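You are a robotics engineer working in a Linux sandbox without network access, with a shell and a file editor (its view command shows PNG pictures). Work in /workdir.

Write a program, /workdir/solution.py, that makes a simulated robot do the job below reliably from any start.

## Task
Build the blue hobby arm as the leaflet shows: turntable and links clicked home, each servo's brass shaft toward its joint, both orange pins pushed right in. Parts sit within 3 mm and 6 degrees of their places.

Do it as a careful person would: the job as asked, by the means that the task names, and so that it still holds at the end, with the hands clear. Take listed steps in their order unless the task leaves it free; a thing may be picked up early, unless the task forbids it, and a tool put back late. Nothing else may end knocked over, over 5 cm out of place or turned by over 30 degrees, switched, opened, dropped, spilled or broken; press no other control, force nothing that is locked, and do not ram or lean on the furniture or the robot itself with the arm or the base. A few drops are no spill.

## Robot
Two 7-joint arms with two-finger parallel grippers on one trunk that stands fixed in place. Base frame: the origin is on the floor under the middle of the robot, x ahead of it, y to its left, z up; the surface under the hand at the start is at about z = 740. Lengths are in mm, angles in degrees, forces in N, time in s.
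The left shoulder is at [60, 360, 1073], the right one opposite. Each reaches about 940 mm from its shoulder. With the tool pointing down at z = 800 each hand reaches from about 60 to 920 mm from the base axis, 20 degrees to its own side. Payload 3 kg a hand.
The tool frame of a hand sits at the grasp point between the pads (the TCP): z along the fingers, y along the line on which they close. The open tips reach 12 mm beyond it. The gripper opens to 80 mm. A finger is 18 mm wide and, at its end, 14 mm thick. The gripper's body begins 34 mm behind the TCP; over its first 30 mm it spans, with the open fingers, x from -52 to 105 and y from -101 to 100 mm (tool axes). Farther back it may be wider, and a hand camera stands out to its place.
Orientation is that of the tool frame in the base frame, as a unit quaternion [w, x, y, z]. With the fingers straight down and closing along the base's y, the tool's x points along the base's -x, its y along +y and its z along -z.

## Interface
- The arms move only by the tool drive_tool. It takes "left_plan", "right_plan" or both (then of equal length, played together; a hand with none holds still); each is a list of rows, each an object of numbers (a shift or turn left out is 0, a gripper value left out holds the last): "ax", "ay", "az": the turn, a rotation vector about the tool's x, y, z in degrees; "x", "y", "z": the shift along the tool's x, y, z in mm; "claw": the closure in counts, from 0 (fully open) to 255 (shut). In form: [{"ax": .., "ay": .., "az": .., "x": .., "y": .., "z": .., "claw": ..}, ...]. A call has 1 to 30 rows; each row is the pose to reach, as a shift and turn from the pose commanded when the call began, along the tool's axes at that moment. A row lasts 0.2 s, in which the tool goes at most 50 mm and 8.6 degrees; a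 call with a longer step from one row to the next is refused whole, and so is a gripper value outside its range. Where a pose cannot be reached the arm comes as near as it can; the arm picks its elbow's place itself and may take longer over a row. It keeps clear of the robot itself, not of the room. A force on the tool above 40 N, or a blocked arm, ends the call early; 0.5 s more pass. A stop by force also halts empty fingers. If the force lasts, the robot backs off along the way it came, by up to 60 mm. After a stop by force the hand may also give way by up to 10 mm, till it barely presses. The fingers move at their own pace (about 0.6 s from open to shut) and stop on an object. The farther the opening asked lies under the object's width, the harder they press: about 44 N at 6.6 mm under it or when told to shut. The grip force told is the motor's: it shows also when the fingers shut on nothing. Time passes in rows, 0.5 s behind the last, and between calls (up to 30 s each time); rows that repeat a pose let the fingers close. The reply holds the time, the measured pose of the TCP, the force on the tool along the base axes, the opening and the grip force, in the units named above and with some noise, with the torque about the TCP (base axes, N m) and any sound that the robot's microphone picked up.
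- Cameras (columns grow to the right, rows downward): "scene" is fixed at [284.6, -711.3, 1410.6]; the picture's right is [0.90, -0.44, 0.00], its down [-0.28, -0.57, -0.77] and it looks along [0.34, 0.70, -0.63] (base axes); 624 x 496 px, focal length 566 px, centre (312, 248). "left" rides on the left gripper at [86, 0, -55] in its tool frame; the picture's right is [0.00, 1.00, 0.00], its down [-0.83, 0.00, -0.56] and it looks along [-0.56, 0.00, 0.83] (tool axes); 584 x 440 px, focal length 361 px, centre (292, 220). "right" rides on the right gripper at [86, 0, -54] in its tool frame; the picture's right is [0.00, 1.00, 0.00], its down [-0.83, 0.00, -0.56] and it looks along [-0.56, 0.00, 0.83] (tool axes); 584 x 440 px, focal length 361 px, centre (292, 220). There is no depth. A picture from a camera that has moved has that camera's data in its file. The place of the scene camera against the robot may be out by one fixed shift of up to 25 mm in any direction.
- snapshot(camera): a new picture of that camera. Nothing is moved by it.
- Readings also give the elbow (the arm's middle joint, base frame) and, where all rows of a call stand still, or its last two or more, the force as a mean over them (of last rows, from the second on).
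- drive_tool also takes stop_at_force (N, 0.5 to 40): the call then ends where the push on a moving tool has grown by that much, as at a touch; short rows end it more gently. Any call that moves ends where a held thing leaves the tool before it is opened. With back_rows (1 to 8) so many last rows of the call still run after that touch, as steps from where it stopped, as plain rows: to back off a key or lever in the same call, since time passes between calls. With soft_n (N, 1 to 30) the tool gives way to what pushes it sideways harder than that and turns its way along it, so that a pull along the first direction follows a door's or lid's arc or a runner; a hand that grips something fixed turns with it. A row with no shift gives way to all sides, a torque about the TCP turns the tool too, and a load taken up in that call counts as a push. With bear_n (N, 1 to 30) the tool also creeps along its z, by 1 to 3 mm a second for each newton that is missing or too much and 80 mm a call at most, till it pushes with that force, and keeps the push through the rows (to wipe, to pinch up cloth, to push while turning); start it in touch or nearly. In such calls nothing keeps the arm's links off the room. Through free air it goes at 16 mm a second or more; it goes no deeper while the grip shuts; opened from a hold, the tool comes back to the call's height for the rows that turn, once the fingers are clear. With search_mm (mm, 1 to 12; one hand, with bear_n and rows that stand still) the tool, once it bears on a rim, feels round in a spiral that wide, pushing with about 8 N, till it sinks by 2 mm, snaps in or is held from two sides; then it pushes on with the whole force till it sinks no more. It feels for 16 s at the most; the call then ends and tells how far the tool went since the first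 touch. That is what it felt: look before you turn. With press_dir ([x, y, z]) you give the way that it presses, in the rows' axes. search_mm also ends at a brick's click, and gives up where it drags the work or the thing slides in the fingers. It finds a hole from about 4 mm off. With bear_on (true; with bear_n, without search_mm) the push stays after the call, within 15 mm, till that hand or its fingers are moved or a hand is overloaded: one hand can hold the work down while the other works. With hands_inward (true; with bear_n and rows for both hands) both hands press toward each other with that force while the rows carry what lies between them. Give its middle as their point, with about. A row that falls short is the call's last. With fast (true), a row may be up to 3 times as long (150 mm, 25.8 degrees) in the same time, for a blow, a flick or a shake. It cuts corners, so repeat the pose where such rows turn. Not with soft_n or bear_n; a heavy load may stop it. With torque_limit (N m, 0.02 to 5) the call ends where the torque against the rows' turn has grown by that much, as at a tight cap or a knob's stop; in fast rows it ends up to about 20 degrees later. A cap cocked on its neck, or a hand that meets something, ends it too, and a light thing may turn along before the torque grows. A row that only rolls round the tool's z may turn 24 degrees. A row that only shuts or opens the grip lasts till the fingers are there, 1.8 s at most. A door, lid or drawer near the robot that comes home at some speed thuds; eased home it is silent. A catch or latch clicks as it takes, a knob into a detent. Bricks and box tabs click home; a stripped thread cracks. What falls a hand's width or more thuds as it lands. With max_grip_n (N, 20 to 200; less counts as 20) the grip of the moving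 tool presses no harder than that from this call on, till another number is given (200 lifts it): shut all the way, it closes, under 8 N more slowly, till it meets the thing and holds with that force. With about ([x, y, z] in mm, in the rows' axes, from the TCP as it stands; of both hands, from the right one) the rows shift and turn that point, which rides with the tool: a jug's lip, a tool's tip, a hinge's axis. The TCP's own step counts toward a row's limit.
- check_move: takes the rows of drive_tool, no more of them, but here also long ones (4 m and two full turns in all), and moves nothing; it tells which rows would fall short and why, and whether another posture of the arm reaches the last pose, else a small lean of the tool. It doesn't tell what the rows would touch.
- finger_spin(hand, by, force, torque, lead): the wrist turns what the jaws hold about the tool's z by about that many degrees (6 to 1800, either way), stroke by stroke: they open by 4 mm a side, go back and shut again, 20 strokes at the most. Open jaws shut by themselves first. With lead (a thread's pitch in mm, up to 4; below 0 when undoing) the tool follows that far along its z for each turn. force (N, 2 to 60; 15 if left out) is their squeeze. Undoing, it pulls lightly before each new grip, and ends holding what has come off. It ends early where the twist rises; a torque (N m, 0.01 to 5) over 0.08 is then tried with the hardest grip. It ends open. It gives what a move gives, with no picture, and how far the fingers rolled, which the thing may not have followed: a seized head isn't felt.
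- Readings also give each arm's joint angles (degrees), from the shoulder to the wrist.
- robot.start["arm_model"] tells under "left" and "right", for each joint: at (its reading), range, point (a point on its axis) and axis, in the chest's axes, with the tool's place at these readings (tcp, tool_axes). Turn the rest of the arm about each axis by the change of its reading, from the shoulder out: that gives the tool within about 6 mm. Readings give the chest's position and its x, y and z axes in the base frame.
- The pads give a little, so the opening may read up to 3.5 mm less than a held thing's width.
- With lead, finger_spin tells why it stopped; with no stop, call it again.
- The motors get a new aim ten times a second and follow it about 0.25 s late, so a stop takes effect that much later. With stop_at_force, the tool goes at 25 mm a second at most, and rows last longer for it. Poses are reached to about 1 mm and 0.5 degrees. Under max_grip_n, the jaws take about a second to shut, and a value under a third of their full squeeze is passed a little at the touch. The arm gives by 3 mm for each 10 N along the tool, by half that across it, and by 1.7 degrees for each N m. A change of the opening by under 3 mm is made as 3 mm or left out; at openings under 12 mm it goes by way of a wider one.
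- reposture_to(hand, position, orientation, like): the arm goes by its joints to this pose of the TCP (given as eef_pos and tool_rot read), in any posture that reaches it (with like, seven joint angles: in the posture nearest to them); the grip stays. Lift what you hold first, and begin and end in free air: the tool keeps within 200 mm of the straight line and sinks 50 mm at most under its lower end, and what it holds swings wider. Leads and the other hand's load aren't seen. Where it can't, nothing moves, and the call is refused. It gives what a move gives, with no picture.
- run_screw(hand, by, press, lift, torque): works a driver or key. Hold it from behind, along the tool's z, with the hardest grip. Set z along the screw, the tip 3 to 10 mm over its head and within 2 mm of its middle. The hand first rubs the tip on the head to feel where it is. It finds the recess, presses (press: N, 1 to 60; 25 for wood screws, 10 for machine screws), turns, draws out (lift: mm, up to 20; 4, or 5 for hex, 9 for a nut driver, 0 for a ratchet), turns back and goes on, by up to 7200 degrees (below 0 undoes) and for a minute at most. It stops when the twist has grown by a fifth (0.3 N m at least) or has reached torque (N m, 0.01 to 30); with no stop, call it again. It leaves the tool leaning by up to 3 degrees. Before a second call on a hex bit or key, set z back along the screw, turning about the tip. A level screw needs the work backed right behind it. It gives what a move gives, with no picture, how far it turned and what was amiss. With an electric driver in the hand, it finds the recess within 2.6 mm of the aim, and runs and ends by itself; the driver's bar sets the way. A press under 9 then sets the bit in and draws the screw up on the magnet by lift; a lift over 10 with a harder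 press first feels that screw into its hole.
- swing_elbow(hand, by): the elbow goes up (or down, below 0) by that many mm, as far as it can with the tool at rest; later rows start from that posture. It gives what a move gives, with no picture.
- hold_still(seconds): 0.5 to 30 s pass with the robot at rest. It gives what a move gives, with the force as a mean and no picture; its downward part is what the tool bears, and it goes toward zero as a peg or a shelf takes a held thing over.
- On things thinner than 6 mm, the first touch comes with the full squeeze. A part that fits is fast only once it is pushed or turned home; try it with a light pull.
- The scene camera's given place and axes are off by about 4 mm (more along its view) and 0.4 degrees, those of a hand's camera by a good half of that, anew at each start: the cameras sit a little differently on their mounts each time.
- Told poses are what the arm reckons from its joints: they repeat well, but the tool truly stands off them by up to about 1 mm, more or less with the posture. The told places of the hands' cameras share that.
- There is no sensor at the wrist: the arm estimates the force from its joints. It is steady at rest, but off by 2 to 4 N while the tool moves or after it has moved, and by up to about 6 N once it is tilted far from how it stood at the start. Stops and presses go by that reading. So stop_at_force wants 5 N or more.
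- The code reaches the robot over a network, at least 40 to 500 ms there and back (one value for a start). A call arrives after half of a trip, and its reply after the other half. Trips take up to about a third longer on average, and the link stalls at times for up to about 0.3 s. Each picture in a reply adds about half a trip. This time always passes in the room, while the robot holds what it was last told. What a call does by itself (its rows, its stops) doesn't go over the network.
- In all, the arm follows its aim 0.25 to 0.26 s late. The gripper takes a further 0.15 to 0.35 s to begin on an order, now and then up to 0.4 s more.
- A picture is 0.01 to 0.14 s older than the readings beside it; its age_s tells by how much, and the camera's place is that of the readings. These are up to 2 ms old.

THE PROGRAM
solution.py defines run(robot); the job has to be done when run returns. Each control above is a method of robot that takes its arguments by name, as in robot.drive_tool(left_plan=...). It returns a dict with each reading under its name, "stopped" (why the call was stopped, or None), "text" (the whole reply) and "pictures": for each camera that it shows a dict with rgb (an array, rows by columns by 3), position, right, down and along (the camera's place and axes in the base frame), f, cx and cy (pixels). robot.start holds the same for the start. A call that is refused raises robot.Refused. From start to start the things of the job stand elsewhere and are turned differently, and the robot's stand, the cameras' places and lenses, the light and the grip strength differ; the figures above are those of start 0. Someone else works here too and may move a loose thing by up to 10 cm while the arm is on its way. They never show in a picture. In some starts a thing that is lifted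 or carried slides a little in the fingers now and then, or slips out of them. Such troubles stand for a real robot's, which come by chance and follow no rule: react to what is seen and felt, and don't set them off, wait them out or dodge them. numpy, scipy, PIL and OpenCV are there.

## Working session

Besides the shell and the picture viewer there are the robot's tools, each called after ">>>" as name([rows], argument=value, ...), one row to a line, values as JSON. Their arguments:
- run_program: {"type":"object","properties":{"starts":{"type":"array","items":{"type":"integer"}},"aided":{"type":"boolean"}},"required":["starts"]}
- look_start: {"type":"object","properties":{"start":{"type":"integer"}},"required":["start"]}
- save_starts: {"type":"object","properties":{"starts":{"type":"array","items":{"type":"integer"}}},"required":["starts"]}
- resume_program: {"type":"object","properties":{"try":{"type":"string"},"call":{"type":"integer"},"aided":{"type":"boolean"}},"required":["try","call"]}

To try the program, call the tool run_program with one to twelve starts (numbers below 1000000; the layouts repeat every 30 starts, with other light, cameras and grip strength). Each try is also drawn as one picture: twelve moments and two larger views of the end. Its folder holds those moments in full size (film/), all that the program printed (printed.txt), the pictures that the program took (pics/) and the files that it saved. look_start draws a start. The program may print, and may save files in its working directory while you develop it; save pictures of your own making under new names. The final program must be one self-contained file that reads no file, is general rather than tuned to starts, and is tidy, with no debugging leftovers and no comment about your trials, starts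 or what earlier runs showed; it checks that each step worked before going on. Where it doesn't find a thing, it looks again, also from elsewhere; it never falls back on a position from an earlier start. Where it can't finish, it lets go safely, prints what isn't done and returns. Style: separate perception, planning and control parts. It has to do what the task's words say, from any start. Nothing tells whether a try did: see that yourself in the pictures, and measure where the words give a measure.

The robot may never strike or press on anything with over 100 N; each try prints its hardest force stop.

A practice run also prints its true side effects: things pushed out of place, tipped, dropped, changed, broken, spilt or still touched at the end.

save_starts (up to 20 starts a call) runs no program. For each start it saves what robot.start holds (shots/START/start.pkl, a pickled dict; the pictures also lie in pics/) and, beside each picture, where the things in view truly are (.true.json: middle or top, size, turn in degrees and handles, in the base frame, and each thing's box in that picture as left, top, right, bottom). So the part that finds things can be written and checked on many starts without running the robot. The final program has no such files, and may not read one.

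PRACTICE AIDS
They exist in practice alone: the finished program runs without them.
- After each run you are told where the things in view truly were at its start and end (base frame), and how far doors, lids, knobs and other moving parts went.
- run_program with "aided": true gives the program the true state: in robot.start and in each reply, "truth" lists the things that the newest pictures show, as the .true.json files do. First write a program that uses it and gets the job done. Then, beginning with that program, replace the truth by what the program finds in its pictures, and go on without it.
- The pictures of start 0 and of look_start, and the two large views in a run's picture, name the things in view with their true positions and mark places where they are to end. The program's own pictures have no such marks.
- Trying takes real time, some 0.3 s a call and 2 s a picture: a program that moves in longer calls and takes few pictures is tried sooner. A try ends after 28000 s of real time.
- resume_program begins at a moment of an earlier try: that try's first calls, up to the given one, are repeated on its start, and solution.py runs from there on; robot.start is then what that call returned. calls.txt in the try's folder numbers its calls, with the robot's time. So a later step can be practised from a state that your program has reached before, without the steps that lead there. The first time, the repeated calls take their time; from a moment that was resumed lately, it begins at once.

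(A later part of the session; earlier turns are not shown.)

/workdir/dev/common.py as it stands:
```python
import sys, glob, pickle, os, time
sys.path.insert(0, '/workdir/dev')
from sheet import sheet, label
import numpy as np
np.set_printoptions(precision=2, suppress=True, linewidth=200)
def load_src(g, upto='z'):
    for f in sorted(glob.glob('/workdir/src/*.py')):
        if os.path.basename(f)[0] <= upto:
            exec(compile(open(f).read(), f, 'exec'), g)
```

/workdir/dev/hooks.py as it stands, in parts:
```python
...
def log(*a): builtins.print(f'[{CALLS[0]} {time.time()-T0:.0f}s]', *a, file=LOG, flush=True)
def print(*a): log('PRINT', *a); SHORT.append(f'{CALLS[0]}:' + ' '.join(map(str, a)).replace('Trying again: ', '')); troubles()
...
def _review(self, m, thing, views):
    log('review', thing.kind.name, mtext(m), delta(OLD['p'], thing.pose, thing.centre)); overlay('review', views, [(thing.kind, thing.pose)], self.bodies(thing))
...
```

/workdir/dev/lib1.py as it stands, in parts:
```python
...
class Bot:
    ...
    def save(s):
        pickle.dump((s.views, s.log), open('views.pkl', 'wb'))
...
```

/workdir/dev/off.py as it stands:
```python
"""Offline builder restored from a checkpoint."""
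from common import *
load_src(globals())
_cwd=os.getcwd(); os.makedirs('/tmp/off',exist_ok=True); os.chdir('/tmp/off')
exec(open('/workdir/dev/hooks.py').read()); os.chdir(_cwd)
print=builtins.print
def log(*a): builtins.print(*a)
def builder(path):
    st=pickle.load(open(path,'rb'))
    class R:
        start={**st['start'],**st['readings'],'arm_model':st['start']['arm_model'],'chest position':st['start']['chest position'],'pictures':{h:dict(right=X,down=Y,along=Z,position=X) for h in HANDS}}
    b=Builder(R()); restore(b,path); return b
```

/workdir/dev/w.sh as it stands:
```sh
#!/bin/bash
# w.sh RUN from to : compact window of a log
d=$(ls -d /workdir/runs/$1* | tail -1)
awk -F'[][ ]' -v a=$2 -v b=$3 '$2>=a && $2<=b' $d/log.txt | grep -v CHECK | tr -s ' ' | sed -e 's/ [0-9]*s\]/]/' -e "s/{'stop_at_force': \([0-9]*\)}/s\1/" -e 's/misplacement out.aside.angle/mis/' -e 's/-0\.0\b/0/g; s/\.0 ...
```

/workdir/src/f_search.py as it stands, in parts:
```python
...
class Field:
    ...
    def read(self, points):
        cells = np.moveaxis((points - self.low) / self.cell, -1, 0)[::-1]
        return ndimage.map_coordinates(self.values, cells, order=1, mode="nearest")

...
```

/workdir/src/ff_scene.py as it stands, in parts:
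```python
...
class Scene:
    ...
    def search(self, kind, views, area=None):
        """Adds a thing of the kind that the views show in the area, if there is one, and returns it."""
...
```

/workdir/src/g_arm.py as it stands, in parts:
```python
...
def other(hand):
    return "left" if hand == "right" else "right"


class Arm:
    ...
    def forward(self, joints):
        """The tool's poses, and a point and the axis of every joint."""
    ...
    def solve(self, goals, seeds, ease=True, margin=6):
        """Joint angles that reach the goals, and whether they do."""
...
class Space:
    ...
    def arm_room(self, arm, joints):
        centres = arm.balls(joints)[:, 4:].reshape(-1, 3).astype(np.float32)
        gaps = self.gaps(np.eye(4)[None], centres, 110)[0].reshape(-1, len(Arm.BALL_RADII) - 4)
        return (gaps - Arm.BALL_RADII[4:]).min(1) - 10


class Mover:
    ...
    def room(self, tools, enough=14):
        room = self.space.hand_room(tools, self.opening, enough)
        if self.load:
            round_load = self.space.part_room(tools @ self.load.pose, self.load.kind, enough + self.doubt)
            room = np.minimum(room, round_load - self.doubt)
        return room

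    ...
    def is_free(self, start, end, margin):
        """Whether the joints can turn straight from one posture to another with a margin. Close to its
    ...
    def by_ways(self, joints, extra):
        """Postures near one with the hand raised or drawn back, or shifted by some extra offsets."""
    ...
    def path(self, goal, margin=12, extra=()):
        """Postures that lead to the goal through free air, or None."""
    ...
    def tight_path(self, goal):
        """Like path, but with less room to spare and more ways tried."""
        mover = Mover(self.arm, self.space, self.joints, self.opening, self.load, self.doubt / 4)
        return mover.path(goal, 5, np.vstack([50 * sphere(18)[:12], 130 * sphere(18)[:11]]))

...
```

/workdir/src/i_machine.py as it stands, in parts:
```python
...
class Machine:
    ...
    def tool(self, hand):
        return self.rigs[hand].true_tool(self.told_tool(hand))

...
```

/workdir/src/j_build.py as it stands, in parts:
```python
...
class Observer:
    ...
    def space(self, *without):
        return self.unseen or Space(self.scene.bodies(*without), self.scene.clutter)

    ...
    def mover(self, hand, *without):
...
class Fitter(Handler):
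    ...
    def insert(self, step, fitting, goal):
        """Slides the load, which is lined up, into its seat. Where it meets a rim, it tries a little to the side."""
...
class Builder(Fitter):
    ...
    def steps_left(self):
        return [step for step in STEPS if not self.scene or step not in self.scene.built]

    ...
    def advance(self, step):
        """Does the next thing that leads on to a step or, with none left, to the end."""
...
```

View /workdir/m.png

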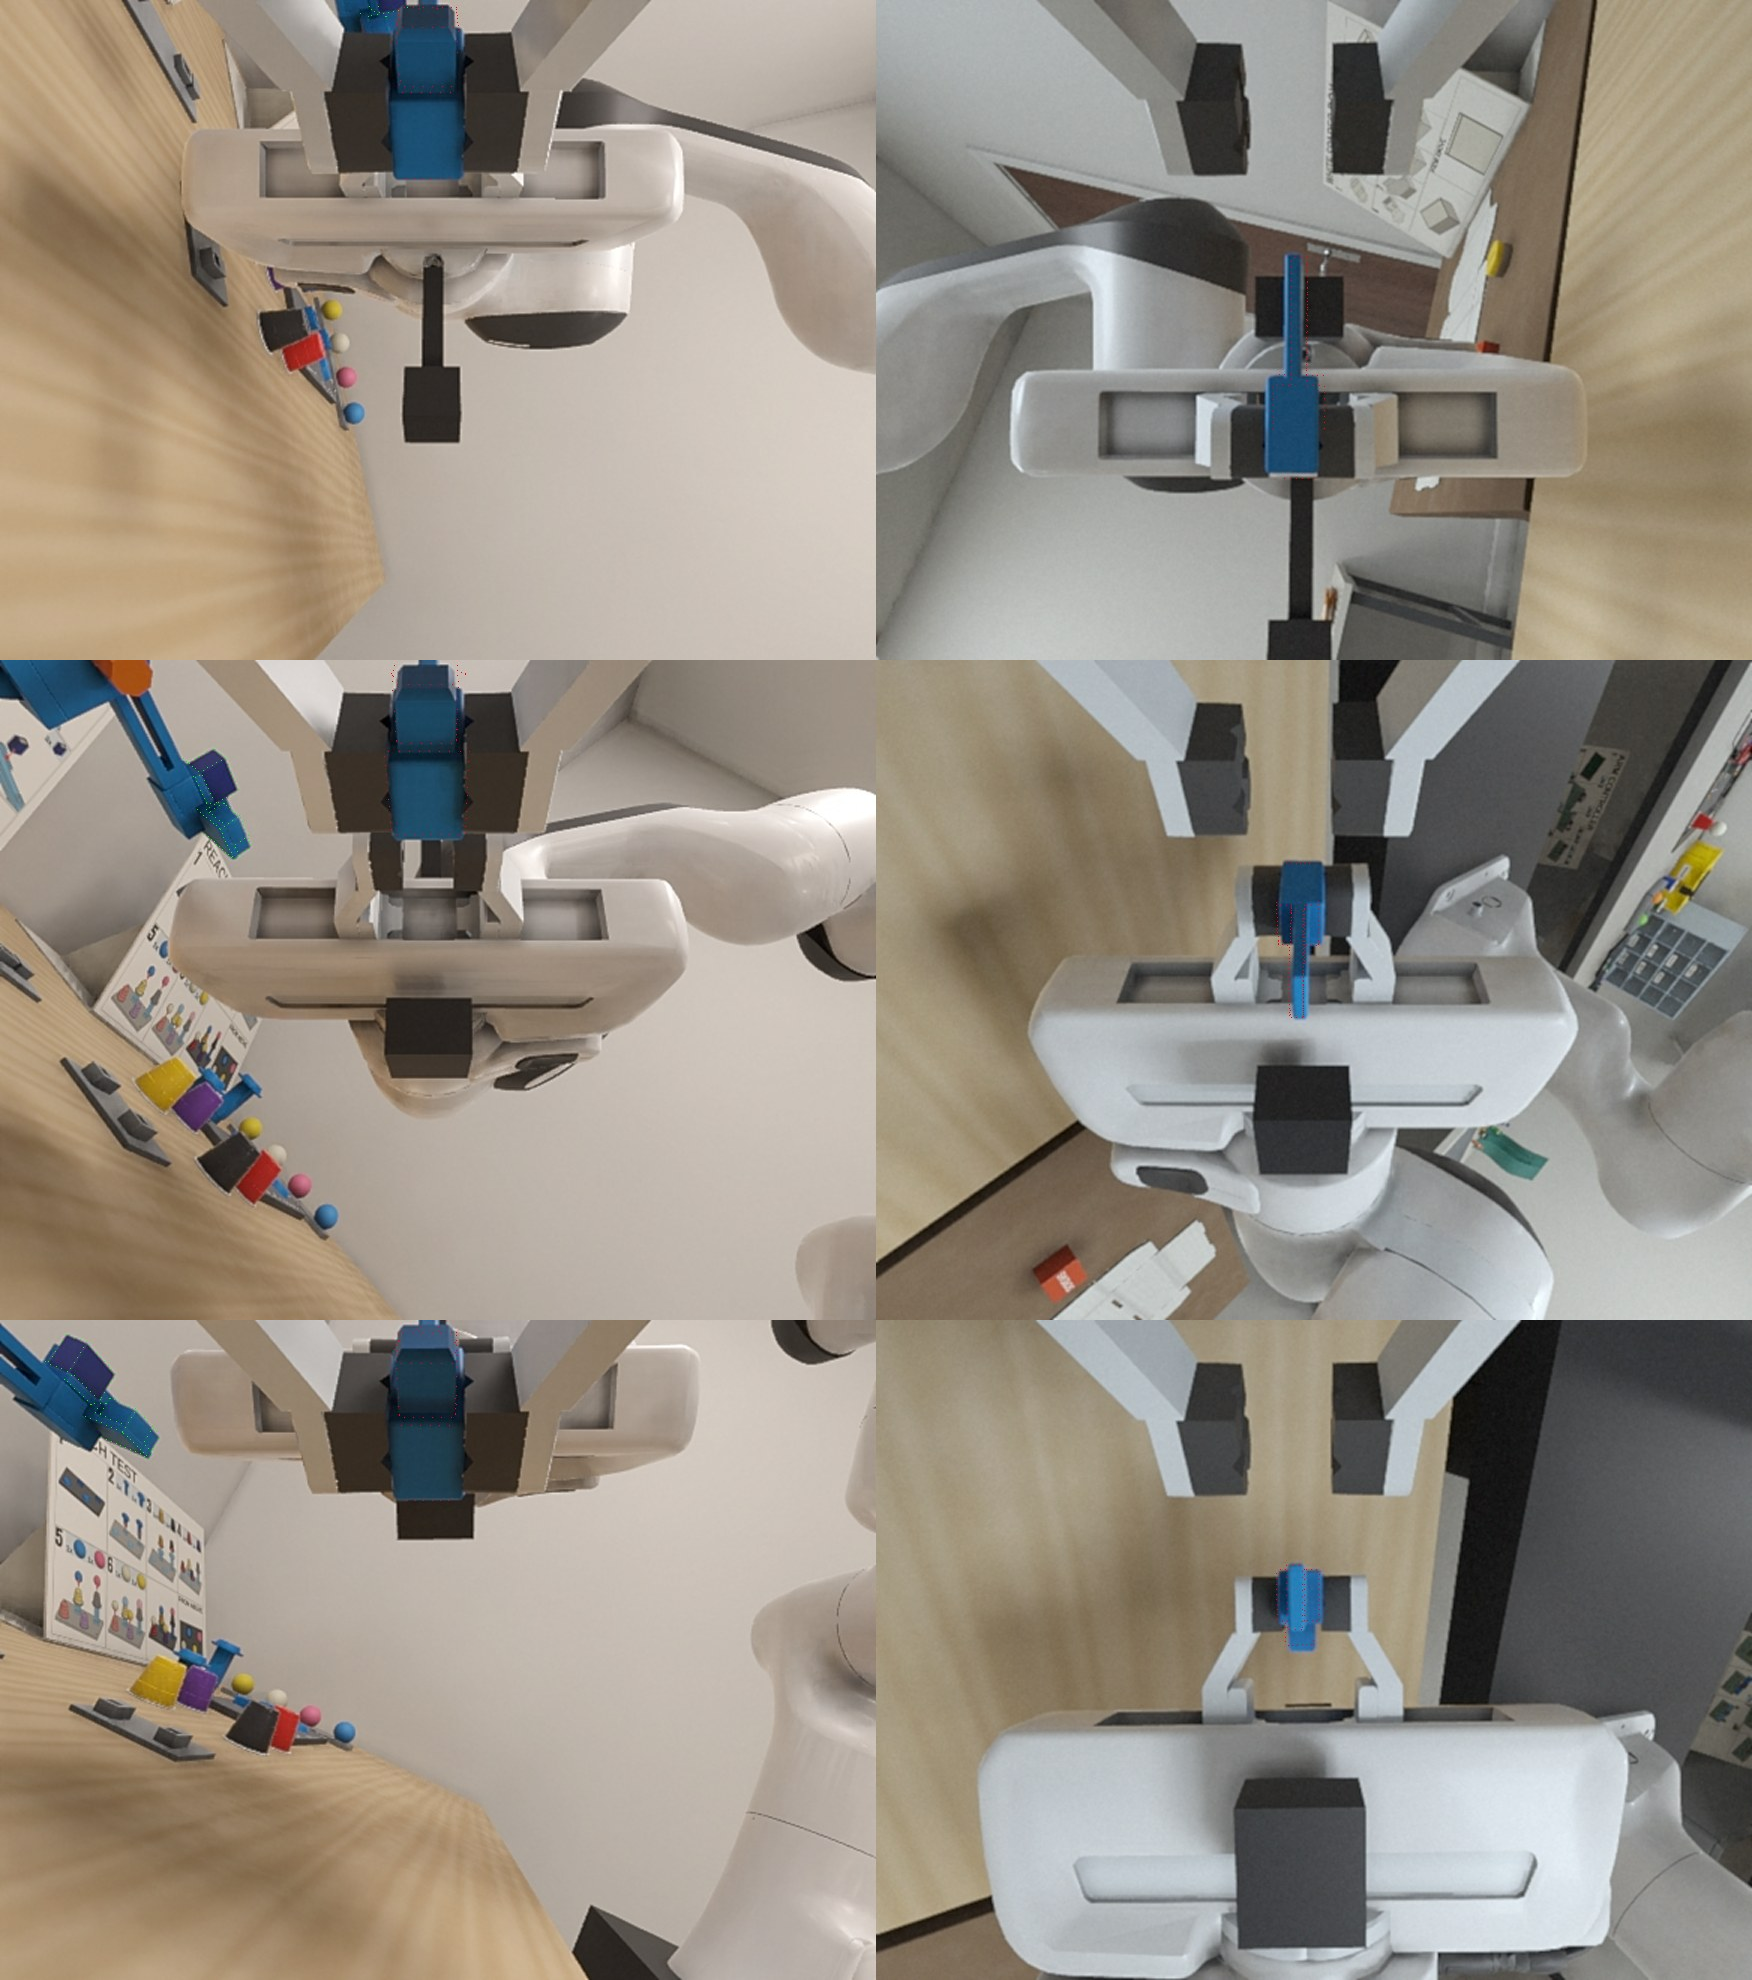

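View /workdir/m2.png

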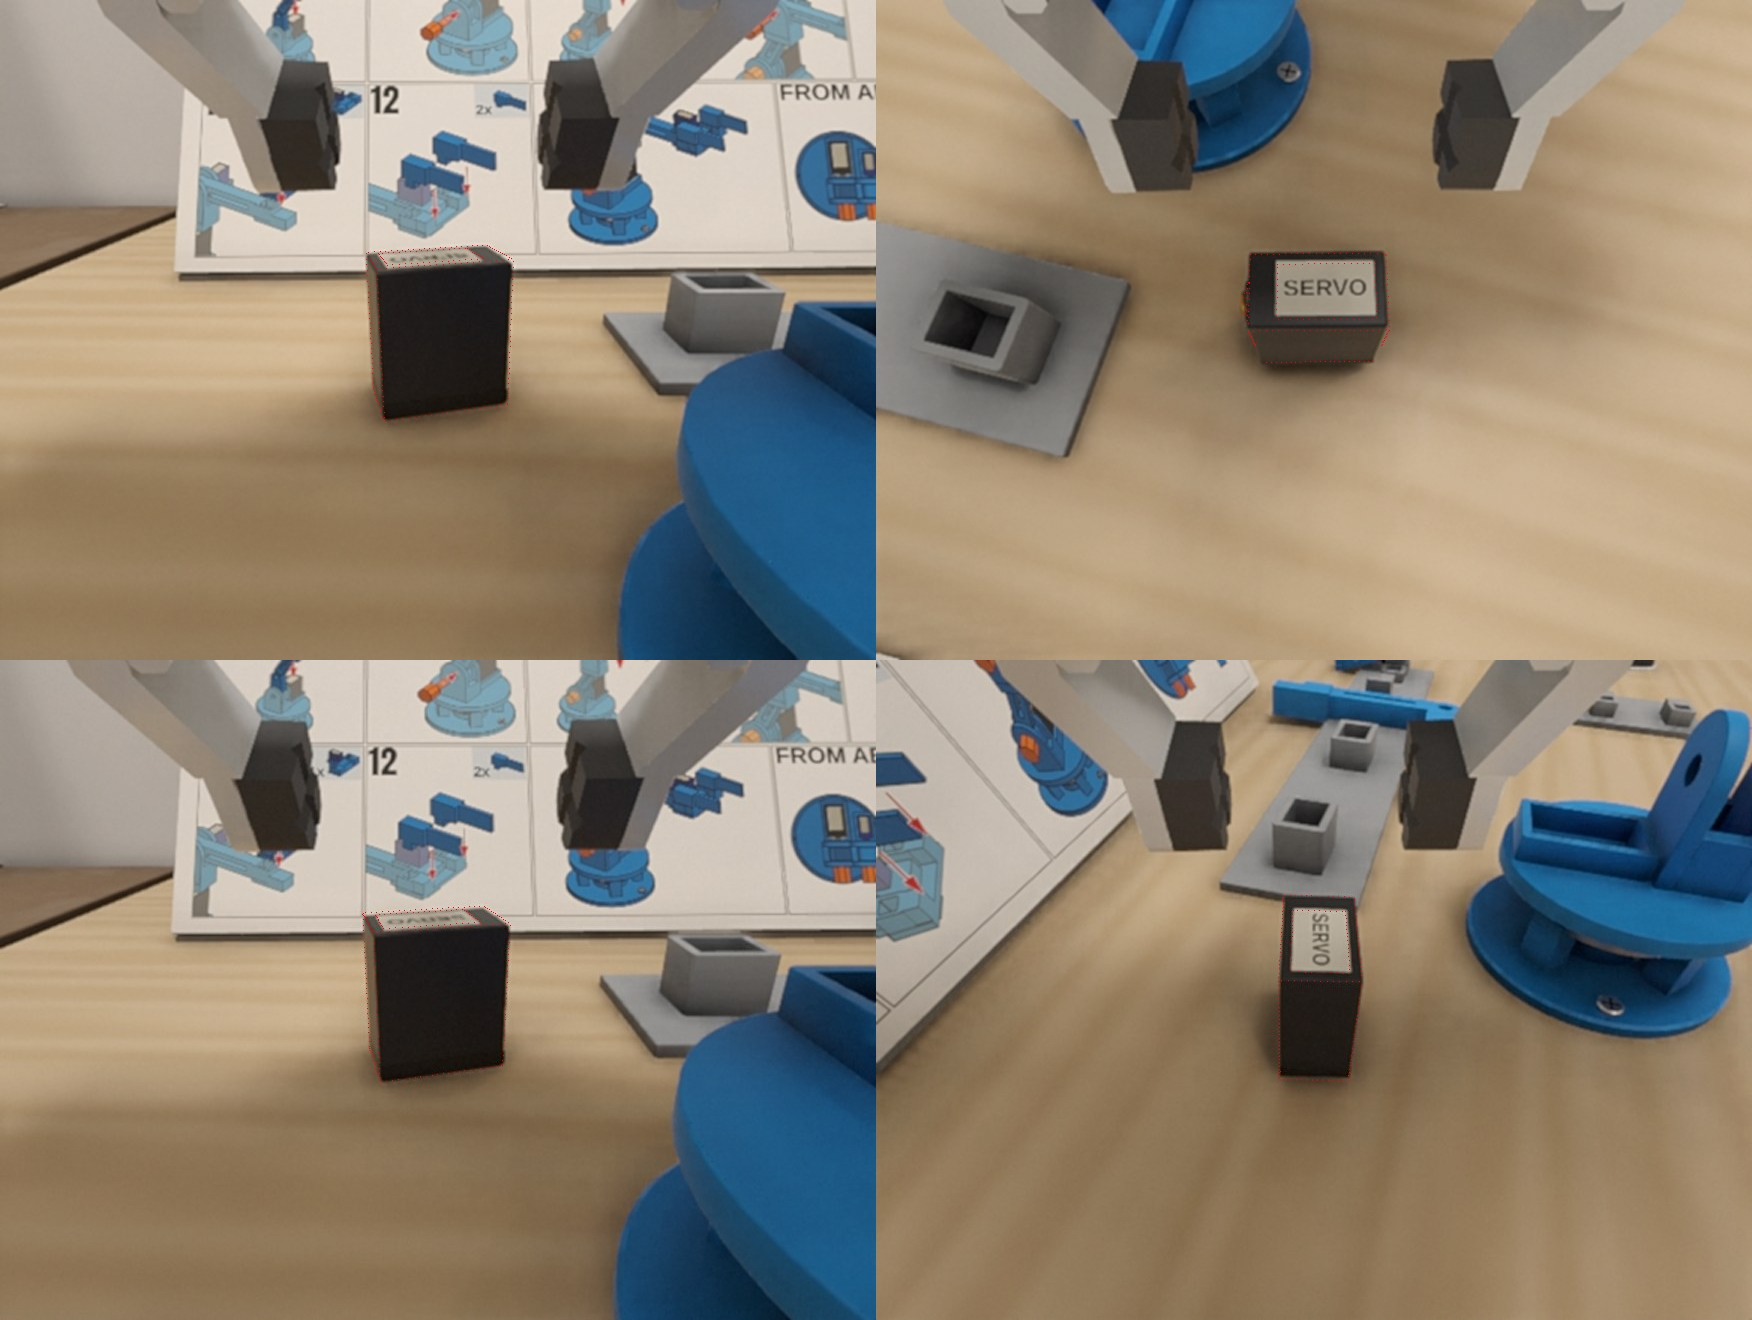

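```bash
cd /workdir && dev/lg2.sh 038_start18 | tail -8 | cut -c1-2500; echo; dev/lg2.sh 038_start18 | grep -n "no free" | cut -c1-900; dev/lg2.sh 038_start11 | grep -n "no free" | cut -c1-900;  dev/lg2.sh 038_start8 | grep -n "no free" | cut -c1-900
```

```text
563 GRAS forearm r20 | 570 HAND  l20 | 580 FIT forearm l20 | (59.7 1.4 0.3) | nopoke | c17.9/5.3 [-0.9 -1.4 6.5] | 629 pop[0.0 -1.1 -1.2] | c1.7/3.8 [-0.8 -1.0 5.7] | 643 CLICK AGAIN | press | 667 snap[-1.0 -0.3 19.2] | c5.4/1.0 [-2.6 0.7 20.2] snap | press | c5.5/0.2 [-1.6 -2.0 32.1] | (1.3 0.6 0.9) | press | 722 snap[-0.6 -2.0 19.2] | c6.3/0.9 [-0.1 -1.4 15.7] snap | (0.1 0.8 0.8) | (233.5 158.6 149.8) 
735 GRAS joint pin r0 | 742 FIT joint pin r0 | (33.7 0.6 0.4) | c0.0/0.1 [-0.4 -0.9 0.2] | (5.7 0.8 3.4) | press | c0.4/0.7 [-7.5 0.0 3.4] | (0.4 0.5 2.7) | (-134.3 201.1 129.4) 
823 GRAS small servo r1 | 830 FIT small servo r0 | (35.1 0.7 1.6) | nopoke | c0.6/1.2 [-1.0 -0.2 7.1] | (0.1 0.7 0.9) | (-151.2 282.5 47.8) 
875 GRAS gripper palm r15 | 882 FIT gripper palm r0 | (28.5 0.5 0.5) | c0.3/0.7 [-1.3 0.6 3.2] | (0.3 1.0 0.6) | (-165.2 255.5 150.7) 
926 GRAS gripper finger r12 | 933 FIT gripper finger r1 | (24.3 0.3 0.6) | c0.1/0.2 [0.2 1.4 2.7] | straighten -0.2 | (0.2 0.4 1.3) | 980 search gripper finger None | 1014 search gripper finger (([46., 4., -3.]), ([0.07, 0.99, 0.16])) | (-167.0 171.2 95.1) 
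1018 GRAS gripper finger l28 ROUGH | 1025 LAY DOWN | 1029 STOP[2.9 -1.2 -3.0] | 1030 thud[2.9 -1.1 -2.9] | 1041 search gripper finger (([-140., -69., -5.]), ([ 0., 1., -0.])) | (-168.9 128.0 92.3) 
1043 GRAS gripper finger l2 | 1055 HAND  r90 | 1065 STOP[5.3 -3.1 -6.1] | 1065 FIT gripper finger r90 | 1066 STOP[3.3 -1.7 -0.1] | 1066 !! the left arm stopped: stopped (left hand): the force on the tool passed its limit at 44 N  | 1066 FIT gripper finger r90 | 1067 STOP[5.5 -3.5 -1.6] | 1067 !! the left arm stopped: stopped (right hand): the force on the tool passed its limit at 42 N | 1067 !! the gripper finger has turned in the jaws. | 1067 LAY DOWN | 1080 search gripper finger (([-178., 21., -5.]), ([0. , 1. , 0.01])) | (-170.1 217.9 90.5) 
1084 GRAS gripper finger l1 | 1092 HAND  r91 | 1102 FIT gripper finger r91 | (25.3 2.0 0.6) | c0.4/0.3 [1.0 0.8 1.2] | straighten -0.3 | 1143 anchor gripper palm sup 0.57 [0.58, 0.56] like 0.72 n 801 wob [0.3, 0. | (-0.0 0.2 1.1) | (0.0 0.5 0.6) | (0.4 0.6 3.1) | (0.6 0.6 3.0) | (0.3 1.1 1.6) | (0.4 0.4 1.9) | 1178 anchor gripper palm sup 0.59 [0.59, 0.6] like 0.75 n 730 wob [0.3, 0.2 | (0.1 0.2 1.0) | 1182 anchor gripper palm sup 0.58 [0.58, 0.57] like 0.72 n 845 wob [0.3, 0. | (0.1 0.4 1.6) | 1182 PRINT The arm is built.

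11:462 GRAS joint pin l15 | 472 FIT joint pin l47 | 472 !! the left arm has no free way. | 472 FIT joint pin l47 | 472 !! the left arm has no free way. | 472 LAY DOWN | (179.6 61.2 59.9) 
11:495 GRAS forearm l23 | 506 HAND  r30 | 507 !! the left arm has no free way. | 507 HAND  r30 | 507 !! the left arm has no free way. | 507 HAND  r0 | 507 !! the left arm has no free way. | 507 HAND  r20 | 518 FIT forearm r20 | (61.4 0.4 1.8) | c2.1/0.7 [-1.7 -0.9 7.0] | (1.0 0.2 0.4) | press | 609 snap[0.3 -1.3 15.1] | c4.9/0.8 [-0.2 -1.7 13.6] snap | (0.1 0.2 0.3) | (184.2 172.7 36.2) 
11:494 GRAS forearm r19 | 501 HAND  l20 | 502 !! the right arm has no free way. | 502 HAND  l30 | 515 FIT forearm l30 | (59.6 0.5 0.3) | nopoke | c1.3/0.8 [-1.6 -0.7 7.3] | (1.3 0.7 0.7) | press | 605 snap[-4.7 -0.5 16.0] | c5.6/1.1 [-2.7 -1.9 16.6] snap | (0.1 0.4 0.4) | (16.8 209.4 2.9) 
```

```bash
cd /workdir && dev/w.sh 038_start18 1041 1070; echo; dev/w.sh 038_start18 580 645; ls runs/038_start18/ | grep -E "o10[4-6]|cp(46|47|10)"; ls runs/038_start11 | grep cp5; ls runs/038_start8 | grep cp5
```

```text
[1041] search gripper finger (array([-140. -69. -5.]) array([ 0. 1. -0.]))|[1043] review gripper finger sup 0.75 [0.75] like 1.00 n 203 wob [0] [0 -0.1 0.1 0.2 -2 0.1]|[1043] mis [-168.86 128.04 92.31]|[1043] GRASP gripper finger left grip [20. 7. 19.] w55 tilt 2 open 69 cost 0.7+1.7 at [473.9 -53.1 753.4]|[1047] l [329.8 580.9 1129.8] [1.5 -0.8 -0.1] w 69.4|[1051] review gripper finger sup 0.74 [0.76 0.72] like 1.00 n 421 wob [0.1 0.3] [0.1 -0.1 -0.3 -0.4 -0.3 -0.4]|[1052] l [472 -52.6 785.2] [2.6 -1.6 0.8] w 69.4|[1053] l s7 [473.9 -52.7 753.5] [0 -1.3 -1] w 69.4|[1054] l [474 -52.7 753.5] [-0.2 -1.5 -1] w 54.2|[1055] l s15 [474.7 -52.7 813.6] [-0.8 -0.7 -1.1] w 54.2|[1055] HANDOVER right grip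 [43. -2. 18.] w15.5 tilt 90 open 30 cost 2.2+0.3 at [ 581.8 -152.8 918.9] [401. 9. 854.]|[1057] r [330.1 -580.6 1129.9] [-0.4 -1.3 2.2] w 27.3|[1060] in_jaws sup 0.84 [0.91 0.62] like 0.92 n 203 wob [0.5 0.4] [0 0.1 0.9 -0.8 3 -0.2]|[1061] r [410.3 -39.3 907.3] [2.6 -0.9 1.7] w 27.3|[1062] r s7 [406 -8 897.9] [3.3 -1.3 2.7] w 27.3|[1063] r [405.4 -8 897.8] [0.1 -0.7 5.7] w 18|[1064] l [395.4 9.6 879.1] [4.1 0.1 -8.4] w 66|[1065] l s12 [395.4 13.3 882.6] [5.3 -3.1 -6.1] w 66.7 stopped in row 4 (left hand): TOUCH (hand on the other arm)|[1065] FIT gripper finger right grip [43. -2. 18.] w15.5 tilt 90 open 30 cost 2.2+0.3 at [ 581.8 -152.8 918.9]|[1066] repos l [403.5 21.7 894.4] [3.3 -1.7 -0.1] w 67 stops so far: 1 the hardest at 44 N|stopped (left hand): the force on the tool passed its limit|[1066] PRINT Trying again: the left arm stopped: stopped (left hand): the force on the tool passed its limit at 44 N (the readings are from after the |[1066] FIT gripper finger right grip [43. -2. 18.] w15.5 tilt 90 open 30 cost 2.2+0.3 at [ 581.8 -152.8 918.9]|[1067] repos l [410.6 31.2 910.6] [5.5 -3.5 -1.6] w 63.5 stops so far: 2 the hardest at 44 N|stopped (right hand): the force on the tool passed its li|[1067] PRINT Trying again: the left arm stopped: stopped (right hand): the force on the tool passed its limit at 42 N (the readings are from after the|[1067] PRINT Trying again: the gripper finger has turned in the jaws.|[1067] LAY DOWN|[1068] repos l [330.3 580.5 1129.9] [1.9 -1.1 -1.1] w 63.5 stops so far: 2 the hardest at 44 N|[1069] repos r [421.1 -3.1 867.2] [-2 -0.9 0.3] w 17.7 stops so far: 2 the hardest at 44 N|[1070] r s5 [420.9 -3 790.7] [-0.6 -0.4 2.3] w 17.7 stops so far: 2 the hardest at 44 N

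[580] r s12 [429.1 -50.4 915.9] [2.3 0.3 1.8] w 28.2|[580] FIT forearm left grip [39. 0. 34.] w14 tilt 20 open 28 cost 2.2+0.2 at [605.1 -51.5 898.3]|[588] anchor upper arm sup 0.76 [0.81 0.66] like 0.92 n 660 wob [0.5 0.4] [-0.2 -0.1 0 -0.1 -0.1 -0.2]|[588] in_jaws sup 0.72 [0.83 0.66] like 0.94 n 391 wob [0 0] [0.7 0.4 0.8 -0.5 0 0]|[588] mis [59.66 1.35 0.35]|[588] goal [604.3 -52. 899.1]|[588] poke right None|[589] l [604.6 -52.3 956.3] [1.2 -0.3 -1.1] w 13.3|[590] l [604.3 -52.4 952.7] [1.5 0.1 -1.2] w 13.3|[591] l [604.7 -52.2 951.2] [1.5 0.9 -1.1] w 13.3|[592] l [604.6 -52.4 949.7] [1.3 0 -1.3] w 13.3|[593] l [604.6 -52.4 948.8] [1.6 0.3 -0.5] w 13.3|[594] l [604.7 -52.3 947.6] [1.4 0.4 -0.7] w 13.3|[595] l [604.8 -52.3 946.5] [1.4 0.3 -1.4] w 13.3|[596] l [604.6 -52.1 945.2] [1.2 0 -1.5] w 13.3|[597] l [604.8 -52.2 944.3] [0.3 -0.3 -1.5] w 13.3|[598] l [604.6 -52.4 943.4] [0.2 -0.4 -2] w 13.3|[599] l [604.6 -52.2 942.3] [0.3 -1 -1.4] w 13.3|[600] l [604.7 -52.3 940] [0.2 -1.6 -1.5] w 13.3|[601] l [604 -53.1 938.9] [0 -2.3 -1.4] w 13.3|[602] l [604 -53.1 937.7] [-0.3 -1.8 -1.4] w 13.3|[603] l [603.8 -53.8 937.1] [0.6 -1.4 -1.6] w 13.3|[604] l [603.8 -53.6 935.6] [0.7 -1.6 -1.7] w 13.3|[605] l [603.9 -53.6 934.1] [0.6 -1.5 -2.4] w 13.3|[606] l [603.7 -54.3 933.5] [2.1 -1.6 -2.4] w 13.3|[607] l [603.7 -54.3 932.5] [2 -2.6 -2.8] w 13.3|[608] l [603.7 -55 931.6] [2.9 -1.5 -2.8] w 13.3|[609] l [603.9 -55.1 930.2] [1.6 -1.9 -2.3] w 13.3|[610] l [604.1 -55.1 928.4] [0.9 -2.1 -2] w 13.3|[611] l [603.5 -55.7 927.6] [1.9 -1.3 -2.3] w 13.3|[612] l [603.7 -55.9 926.1] [1.3 -1.5 -2.1] w 13.3|[613] l [604 -55.8 924.8] [1.1 -1.4 -3.1] w 13.3|[614] l [603.8 -56.3 924.2] [2.7 -1.2 -2.8] w 13.3|[615] l [603.7 -56.4 922.8] [1.3 -1.9 -2.5] w 13.3|[616] l [604 -56.3 921.7] [1.5 -1.1 -2.6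] w 13.3|[617] l [604.1 -56.5 920.5] [1.5 -1.6 -2.9] w 13.3|[618] l [603.9 -57.2 919.4] [3.2 -1.1 -2.6] w 13.3|[619] l [603.7 -57.2 917.9] [2.2 -1.7 -2.7] w 13.3|[620] l [603.8 -57 916.6] [2.4 -1.2 -2.6] w 13.3|[621] l [603.8 -57.1 916.6] [2.3 -1.8 0.1] w 13.3|[622] l [603.9 -57.2 916.5] [2 -1.9 1.8] w 13.3|[623] l [604 -57.4 916.4] [0.6 -1.3 5.3] w 13.3|[623] CREEP 17.9/5.3 [-0.9 -1.4 6.5]|[624] l [604.7 -53.8 917.4] [1.4 -1.7 -2.7] w 13.3|[625] l [603.9 -53.3 916.6] [1.5 -2 -1.5] w 13.3|[626] l [603.9 -53.3 915.7] [1.2 -1.3 -0.7] w 13.3|[627] l [604.7 -53 915.3] [0.9 0.4 1.6] w 13.3|[628] l [604.5 -52.9 915] [1 0.9 2.8] w 13.3|[629] l [603.9 -53.6 911.4] [0 -1.1 -1.2] w 13.3 heard: pop|[630] l [603.8 -53.6 910.6] [-0.5 -0.8 -1.1] w 13.3|[631] l [604 -53.6 909.6] [-0.6 -0.9 -1.2] w 13.3|[632] l [603.4 -54.2 908.5] [-0.7 -1.4 -1] w 13.3|[633] l [603.6 -54.2 907.4] [-0.1 -1.5 -1] w 13.3|[634] l [602.9 -54.9 906.4] [0.1 -1.6 -1.3] w 13.3|[635] l [602.9 -54.8 905.3] [-0.1 -1.9 -1.2] w 13.3|[636] l [602.3 -55.5 904.1] [-0.4 -2.3 -0.7] w 13.3|[637] l [602.3 -55.6 902.9] [-0.9 -1.4 -0.3] w 13.3|[638] l [601.9 -55.9 902.7] [-0.6 -0.1 1.8] w 13.3|[639] l [601.7 -56 902.2] [-0.5 -0.4 3.5] w 13.3|[640] l [601.2 -55.7 900.9] [0.4 -1 3.8] w 13.3|[641] l [601.6 -55.5 900.2] [0.7 -0.9 4.5] w 13.3|[641] CREEP 1.7/3.8 [-0.8 -1 5.7]|[642] l [601.5 -55.4 900.3] [-0.4 -2.6 -0.3] w 28.5|[643] l s12 [600.8 -37 948.7] [0.7 -1.1 -0.6] w 28.5|[643] CLICK AGAIN|[643] PRESS large servo
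cp1014.pkl
cp1031.pkl
cp1041.pkl
cp1055.pkl
cp106.pkl
cp1065.pkl
cp1066.pkl
cp1067.pkl
cp1072.pkl
cp1080.pkl
cp1092.pkl
cp472.pkl
cp476.pkl
o1043_review.jpg
o1051_review.jpg
o1060_jaws.jpg
cp506.pkl
cp507.pkl
cp518.pkl
cp501.pkl
cp502.pkl
cp515.pkl
```

```bash
cd /workdir && cat > dev/creepstat.py <<'E'
import sys,re,glob,numpy as np
np.set_printoptions(precision=1,suppress=True,linewidth=220)
rows=[]
for d in sorted(glob.glob('runs/'+sys.argv[1]+'*')):
    L=open(d+'/log.txt').read().split('\n'); i=0
    while i<len(L):
        m=re.search(r'\] FIT (.*?) (left|right) grip',L[i])
        if m: name,h=m[1],m[2][0]
        m=re.search(r'\] goal \[(.*?)\]',L[i])
        if m:
            g=np.array(m[1].split(),float); P=[];F=[]
            while i<len(L) and 'CREEP' not in L[i]:
                k=re.search(r'drive (\w) \{\} \[(.*?)\] F \[(.*?)\]',L[i])
                if k and k[1]==h: P.append(np.array(k[2].split(','),float)-g); F.append(np.array(k[3].split(','),float))
                i+=1
            P=np.array(P);F=np.array(F)
            if len(P)>8:
                ax=0 if 'pin' in name else 2; lat=[a for a in range(3) if a!=ax]
                o=np.linalg.norm(P[:,lat],axis=1); f=np.linalg.norm((F-F[1])[:,lat],axis=1); fa=np.abs(F-F[1])[:,ax]
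                rows.append((name,d[-7:],h,o[:8],f[2:7].max(),fa[2:7].max(),o[-1],f.max()))
        i+=1
for n in dict.fromkeys(r[0] for r in rows):
    R=[r for r in rows if r[0]==n]
    print(f'{n:15s} n{len(R)} rms offs',np.sqrt(np.mean([r[3]**2 for r in R],0)).round(2).tolist(),'freeF lat',np.array([r[4] for r in R]).max().round(1),'ax',np.array([r[5] for r in R]).max().round(1),'end off',np.array([r[6] for r in R]),'maxF',np.array([r[7] for r in R]))
E
python3 dev/creepstat.py 038; dev/lg2.sh 038_start10 | grep forearm | cut -c1-600
```

```text
base motor      n8 rms offs [0.56, 0.57, 0.4, 0.38, 0.36, 0.4, 0.43, 0.38] freeF lat 1.4 ax 3.2 end off [0.8 0.6 0.4 0.1 0.3 0.9 0.6 0.1] maxF [2.2 1.2 1.7 2.1 2.2 2.  1.3 0.9]
ring bearing    n7 rms offs [0.42, 0.6, 0.39, 0.47, 0.38, 0.51, 0.54, 0.36] freeF lat 1.9 ax 1.6 end off [0.5 0.1 0.2 0.7 0.4 0.5 0.1] maxF [2.3 3.1 1.9 1.6 1.7 1.6 2.6]
turntable       n7 rms offs [0.5, 0.67, 0.41, 0.44, 0.42, 0.41, 0.4, 0.39] freeF lat 1.6 ax 1.2 end off [0.2 0.1 0.3 0.1 0.4 0.5 0.5] maxF [2.7 1.4 3.  1.6 2.  2.3 2.3]
large servo     n7 rms offs [0.54, 0.54, 0.32, 0.33, 0.36, 0.34, 0.47, 0.38] freeF lat 2.2 ax 1.3 end off [0.9 0.5 0.1 0.3 0.7 3.  2.4] maxF [1.8 2.  2.7 1.7 1.  2.3 3.2]
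upper arm       n7 rms offs [0.74, 0.76, 0.58, 0.54, 0.6, 0.41, 0.55, 0.37] freeF lat 1.2 ax 1.1 end off [5.2 0.8 0.8 4.  0.7 0.2 0.4] maxF [3.  2.6 2.4 2.5 2.2 2.7 2.8]
joint pin       n14 rms offs [0.74, 0.51, 0.63, 0.52, 0.41, 0.48, 0.49, 0.44] freeF lat 1.3 ax 1.5 end off [0.6 0.3 1.4 0.2 0.1 0.4 0.5 0.7 0.4 0.9 0.4 0.1 1.  0.4] maxF [3.4 2.1 2.8 1.5 2.1 2.2 2.1 2.1 3.1 2.3 2.8 2.2 3.4 2. ]
forearm         n7 rms offs [0.65, 0.48, 0.34, 0.36, 0.45, 0.37, 0.37, 0.32] freeF lat 1.9 ax 1.2 end off [8.3 0.7 0.5 0.6 1.6 5.4 0.9] maxF [3.1 3.5 2.  2.8 2.1 2.8 3. ]
small servo     n7 rms offs [0.28, 0.37, 0.3, 0.48, 0.31, 0.35, 0.27, 0.34] freeF lat 1.7 ax 1.6 end off [0.2 0.2 0.4 1.  0.7 1.1 0.6] maxF [2.1 2.  1.1 2.3 2.  2.3 0.7]
gripper palm    n8 rms offs [0.35, 0.5, 0.55, 0.58, 0.44, 0.58, 0.39, 0.47] freeF lat 1.4 ax 1.2 end off [1.2 0.2 0.4 0.5 0.5 0.7 0.2 0.2] maxF [2.4 2.1 2.7 1.7 1.5 3.1 1.1 2.2]
gripper finger  n16 rms offs [0.63, 0.46, 0.52, 0.52, 0.47, 0.49, 0.46, 0.46] freeF lat 2.3 ax 1.3 end off [1.2 0.5 0.3 0.3 0.4 0.4 0.4 0.6 1.8 0.3 0.2 0.2 0.9 0.3 0.4 0.4] maxF [2.4 1.4 1.2 1.7 1.1 1.3 1.1 1.2 2.6 1.3 1.9 1.9 0.9 0.9 1.1 1.2]
503 GRAS forearm r14 | 510 HAND  l0 | 521 FIT forearm l0 | (60.5 1.0 1.0) | nopoke | c17.8/8.3 [-0.1 -0.4 7.0] | 571 pop[0.0 -0.4 -0.2] | c0.3/5.2 [-0.2 -0.5 5.6] | 585 CLICK AGAIN | press | 593 anchor turntable sup 0.50 [0.5] like 1.00 n 161 wob [0.3] [0.1, -0.1,  | 607 snap[-2.2 -2.8 20.7] | c6.2/0.2 [-5.0 -3.3 21.3] snap | press | c6.0/0.2 [-1.2 -1.8 29.2] | (1.1 0.3 0.4) | press | 660 snap[-0.4 -1.3 14.2] | c6.3/0.4 [-3.0 -1.7 16.3] snap | (0.0 0.1 0.1) | (166.9 147.9 1.6) 
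```

```bash
cd /workdir && export OMP_NUM_THREADS=1 OPENBLAS_NUM_THREADS=1; cat > dev/t_way.py <<'E'
import sys; sys.path.insert(0,'/workdir/dev')
exec(open('/workdir/dev/off.py').read())
def log(*a): pass
class Stop(Exception): pass
for cp in sys.argv[1:]:
    b=builder(cp); b.planner.failed=[]
    def tr(mover,tool,joints,insist=False):
        arm=mover.arm; last=arm.solve(tool[None],joints,ease=False,margin=3)[0][0]
        t=time.time(); p=mover.path(last); q=p or mover.tight_path(last)
        print(cp,arm.hand,'path',p and len(p),'tight',q and len(q),round(time.time()-t,1))
        print(' from',np.degrees(mover.joints).round(),'to',np.degrees(last).round())
        print(' rooms',mover.room(arm.forward(np.array([mover.joints,last]))[0]),mover.space.arm_room(arm,np.array([mover.joints,last])))
        print(' tools',arm.forward(np.array([mover.joints,last]))[0][:,:3,3].round(), arm.forward(np.array([mover.joints,last]))[0][:,:3,2])
        for nm,j in (('start',mover.joints),('goal',last)):
            v=np.array(mover.by_ways(j,())); print('  ',nm,[mover.is_free(j,x,12) for x in v],mover.room(arm.forward(v)[0]),mover.space.arm_room(arm,v))
        print('  idle',b.machine.tool(other(arm.hand))[:3,3])
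        raise Stop
    b.machine.travel=tr
    try: b.advance(b.steps_left[0])
    except Stop: pass
E
cd dev && python3 t_way.py ../runs/038_start18/cp472.pkl ../runs/038_start11/cp506.pkl ../runs/038_start8/cp501.pkl 2>&1 | tail -40; cd ..; dev/lg2.sh 038_start16 | grep -n "turntable" | head -3 | cut -c1-700; dev/w.sh 038_start16 150 185 | cut -c1-2500
```

```text
../runs/038_start18/cp472.pkl left path 1 tight 1 0.1
 from [ 80.  30. -29. 127.  -0.  22.  71.] to [ 25.  29.   9. 123. 116.  25. -72.]
 rooms [14. 14.] [25. 25.]
 tools [[436. -62. 818.]
 [540.  23. 814.]] [[ 0.24  0.08 -0.97]
 [ 0.26 -0.68 -0.68]]
   start [True, True, True, True, True, True, True, True] [14. 14. 14. 14. 14. 14. 14. 14.] [25. 25. 25. 25. 25. 25. 25. 25.]
   goal [True, False, True, True, True, True, False, False] [14. 14. 14. 14. 14. 14. 14. 14.] [25. 25. 25. 25. 25. 25. 25. 25.]
  idle [ 330.12 -580.08 1129.97]
../runs/038_start11/cp506.pkl left path 2 tight 2 1.3
 from [ 48.  63.  -6.  63. -18.  37.  46.] to [  19.   21.    4.  134.   74.   80. -117.]
 rooms [14. 14.] [25. 25.]
 tools [[ 667. -198.  816.]
 [ 385.   19.  896.]] [[ 0.41 -0.03 -0.91]
 [-0.54 -0.81 -0.25]]
   start [True, True, True, False, True, True, True, True] [14.   14.   14.   -2.24 14.   14.   14.   14.  ] [25. 25. 25. 25. 25. 25. 25. 25.]
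   goal [True, True, True, True, True, True, True, True] [14. 14. 14. 14. 14. 14. 14. 14.] [25. 25. 25. 25. 25. 25. 25. 25.]
  idle [ 329.66 -580.22 1129.66]
../runs/038_start8/cp501.pkl right path 2 tight 2 0.4
 from [13. 57.  2. 65. 13. 71. 40.] to [  13.   24.    8.  124.   70.   98. -169.]
 rooms [14. 14.] [25. 25.]
 tools [[ 748. -145.  822.]
 [ 402.   -9.  968.]] [[-0.27  0.18 -0.95]
 [-0.66  0.75 -0.01]]
   start [True, True, True, True, True, True, True, True] [14. 14. 14. 14. 14. 14. 14. 14.] [25. 25. 25. 25. 25. 25. 25. 25.]
   goal [True, True, True, True, True, True, True, True] [14. 14. 14. 14. 14. 14. 14. 14.] [25. 25. 25. 25. 25. 25. 25. 25.]
  idle [ 330.05  579.94 1129.74]
6:180 GRAS turntable l20 | 188 STOP[-0.6 -0.8 0.4] | 188 FIT turntable l20 | 190 !! the turntable slipped out. | 199 search turntable None | 232 search turntable (([112., 206., 14.]), ([-0., -0., 1.])) | (-30.1 234.7 150.0) 
7:236 GRAS turntable l20 | 244 FIT turntable l20 | (19.4 0.7 0.3) | c2.1/0.1 [-1.1 0.2 7.0] | (1.5 0.1 0.3) | press | 294 snap|stops so far: 1, t[-2.5 -4.9 21.3] | c6.8/0.6 [-3.2 -2.2 21.1] snap | (0.4 0.2 0.5) | (-36.8 119.5 118.7) 
[151] anchor base sup 0.78 [0.78 0.77] like 0.89 n 868 wob [0.3 0.5] [0 0 0 0 0 0]|[151] in_jaws sup 0.82 [0.9 0.69] like 0.86 n 815 wob [0 0] [0.2 0.3 0.5 0.3 0.2 0.1]|[151] mis [18.84 0.95 0.5 ]|[151] goal [620.1 -84.9 778.1]|[152] r [619.9 -84.9 792.6] [0.8 -1.4 0.3] w 56.9|[153] r [620.1 -84.9 789.4] [0.3 -2 0] w 56.9|[154] r [620.1 -84.7 788.4] [0.8 -2 -0.1] w 56.9|[155] r [619.9 -84.9 787.1] [0.5 -1.6 0] w 56.9|[156] r [620.1 -85 786.1] [0.1 -1.3 0.4] w 56.9|[157] r [620.1 -84.7 784.8] [0.2 -0.9 0.4] w 56.9|[158] r [620 -84.9 783.4] [0.3 -1.5 0.2] w 56.9|[159] r [619.9 -84.8 782.1] [0.7 -1.2 0.3] w 56.9|[160] r [620 -85 781.1] [0.3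 -1.5 0.4] w 56.9|[161] r [620 -85 779.9] [-0.1 -1.7 0.3] w 56.9|[162] r [620.2 -85 778.8] [-0.1 -1.2 0.4] w 56.9|[163] r [620.1 -84.2 778] [-0.4 -2 1.8] w 56.9|[164] r [620.1 -84.2 778] [-1.3 -2.2 4.6] w 56.9|[165] r [620.1 -84.2 778] [0.3 -1.4 5.7] w 56.9|[165] CREEP 0.4/0.7 [0 0.6 5.7]|[166] r [620 -84.3 778] [-0.5 -1.3 -0.3] w 71.9|[167] r s12 [619.2 -84.1 829.4] [0.9 -1.5 -1.9] w 71.9|[175] anchor base sup 0.79 [0.76 0.83] like 0.91 n 921 wob [0.6 0.3] [0 0 0 0 0 0]|[175] mis [0.09 0.7 0.13]|[180] review turntable sup 0.80 [0.8] like 1.00 n 717 wob [0.1] [-0.1 0.2 0.2 0 0.1 0.1]|[180] mis [-29.57 234.6 147.59]|[180] GRASP turntable left grip [ -1. -16. 38.] w26 tilt 20 open 40 cost 0.3+0.2 at [743.5 130.4 778.9]|[181] l [722.8 127.6 838.1] [-0.2 0.2 1.3] w 40|[184] review turntable sup 0.82 [0.8 0.83] like 0.99 n 1415 wob [0.2 0.3] [0.2 0.1 0 0 0 0]|[185] l [749.7 120.3 810.3] [-0.5 -0.6 0.7] w 40
```

```bash
cd /workdir && dev/w.sh 038_start16 185 190; grep -n -i "refus" runs/038_*/calls.txt | cut -c1-500 | head; sed -n 470,476p runs/038_start18/calls.txt | cut -c1-400; sed -n 1,3p runs/038_start18/calls.txt | cut -c1-300
```

```text
[185] l [749.7 120.3 810.3] [-0.5 -0.6 0.7] w 40|[186] l s7 [744.9 130.5 778.6] [-0.4 -0.9 2.1] w 40|[187] l [744.5 131.4 778.8] [-0.6 -0.6 1.9] w 25.9|[188] l s15 [744.5 131.5 806.7] [-0.6 -0.8 0.4] w 26.2 stops so far: 1 the hardest at 40 N|stopped in row 8 (left hand): the force on the tool passed |[188] FIT turntable left grip [ -1. -16. 38.] w26 tilt 20 open 40 cost 0.7+0.2 at [604.8 -84.2 808.4]|[189] repos l [619.2 173.1 906.8] [0.8 -0.1 1.2] w 0 stops so far: 1 the hardest at 40 N|[190] repos l [605.2 -84.2 828.2] [-0.2 0.5 0.4] w 0 stops so far: 1 the hardest at 40 N|[190] PRINT Trying again: the turntable slipped out.
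470 955.4 s drive_tool
471 957.0 s drive_tool
472 960.8 s drive_tool
473 968.3 s reposture_to
474 972.5 s drive_tool
475 974.1 s drive_tool
476 978.1 s drive_tool
1 2.9 s reposture_to
2 4.8 s reposture_to
3 5.1 s snapshot
```

```bash
cd /workdir && grep -E "^\[(188|189|190) " runs/038_start16/log.txt | cut -c1-500; ls runs/038_start16/ | grep -E "o1[89]|o2[0-4]"; python3 -c "
from PIL import Image
import numpy as np
ims=[Image.open(f'runs/038_start16/o{n}_review.jpg') for n in (184,)]
ims[0].resize((1314,495)).save('m.png')"; dev/w.sh 038_start16 232 244
```

```text
[188 596s]     drive l {'stop_at_force': 15} [744.5, 131.5, 806.7] F [-0.6, -0.8, 0.4] w 26.2 stops so far: 1, the hardest at 40 N|stopped in row 8 (left hand): the force on the tool passed its limit at 40 N (the readings are from after the stop); 
[188 596s] CHECKPOINT
[188 596s] FIT turntable left grip [ -1. -16.  38.] w26 tilt 20 open 40 cost 0.7+0.2 at [604.8 -84.2 808.4]
[189 598s]     repos l {} [619.2, 173.1, 906.8] F [0.8, -0.1, 1.2] w 0.0 stops so far: 1, the hardest at 40 N
[190 599s]     repos l {} [605.2, -84.2, 828.2] F [-0.2, 0.5, 0.4] w 0.0 stops so far: 1, the hardest at 40 N
[190 599s] PRINT Trying again: the turntable slipped out.
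[190 599s] CHECKPOINT
o180_review.jpg
o184_review.jpg
o236_review.jpg
o240_review.jpg
[232] search turntable (array([112. 206. 14.]) array([-0. -0. 1.]))|[233] repos r [329.5 -579.7 1129.8] [0.4 -1.7 0.3] w 71.9 stops so far: 1 the hardest at 40 N|[234] repos l [614.1 465.6 1051.1] [-0.9 0.2 1.6] w 0 stops so far: 1 the hardest at 40 N|[235] repos l [726.7 125.5 838.3] [0.5 1.2 2.2] w 0 stops so far: 1 the hardest at 40 N|[236] review turntable sup 0.78 [0.78] like 0.98 n 720 wob [0.2] [-0.2 0.2 -0.5 0.1 0.1 0.1]|[236] mis [-30.15 234.7 150.02]|[236] GRASP turntable left grip [ -1. -16. 38.] w26 tilt 20 open 40 cost 0.3+0.2 at [746.9 128.3 778.3]|[237] l [726.6 125.5 838.4] [0.2 1.1 1.8] w 40 stops so far: 1 the hardest at 40 N|[238] repos l [756.2 112.2 899.7] [0.2 1.1 0.7] w 40 stops so far: 1 the hardest at 40 N|[239] repos l [757.1 111.6 831.2] [-0.5 0.3 0.4] w 40 stops so far: 1 the hardest at 40 N|[240] review turntable sup 0.80 [0.78 0.82] like 0.99 n 1418 wob [0.2 0.2] [-0.1 0.2 0 0 0 0]|[241] l [752.1 119 807.6] [-0.4 -0.2 0.9] w 40 stops so far: 1 the hardest at 40 N|[242] l s7 [746.8 128.2 778.6] [0.7 0.4 2.1] w 40 stops so far: 1 the hardest at 40 N|[243] l [746.7 128 778.6] [0.6 0.2 2.4] w 25.9 stops so far: 1 the hardest at 40 N|[244] l s15 [746.8 128 838.5] [-1.4 0.4 -1.1] w 25.9 stops so far: 1 the hardest at 40 N|[244] FIT turntable left grip [ -1. -16. 38.] w26 tilt 20 open 40 cost 0.7+0.2 at [604.8 -84.2 808.4]
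```

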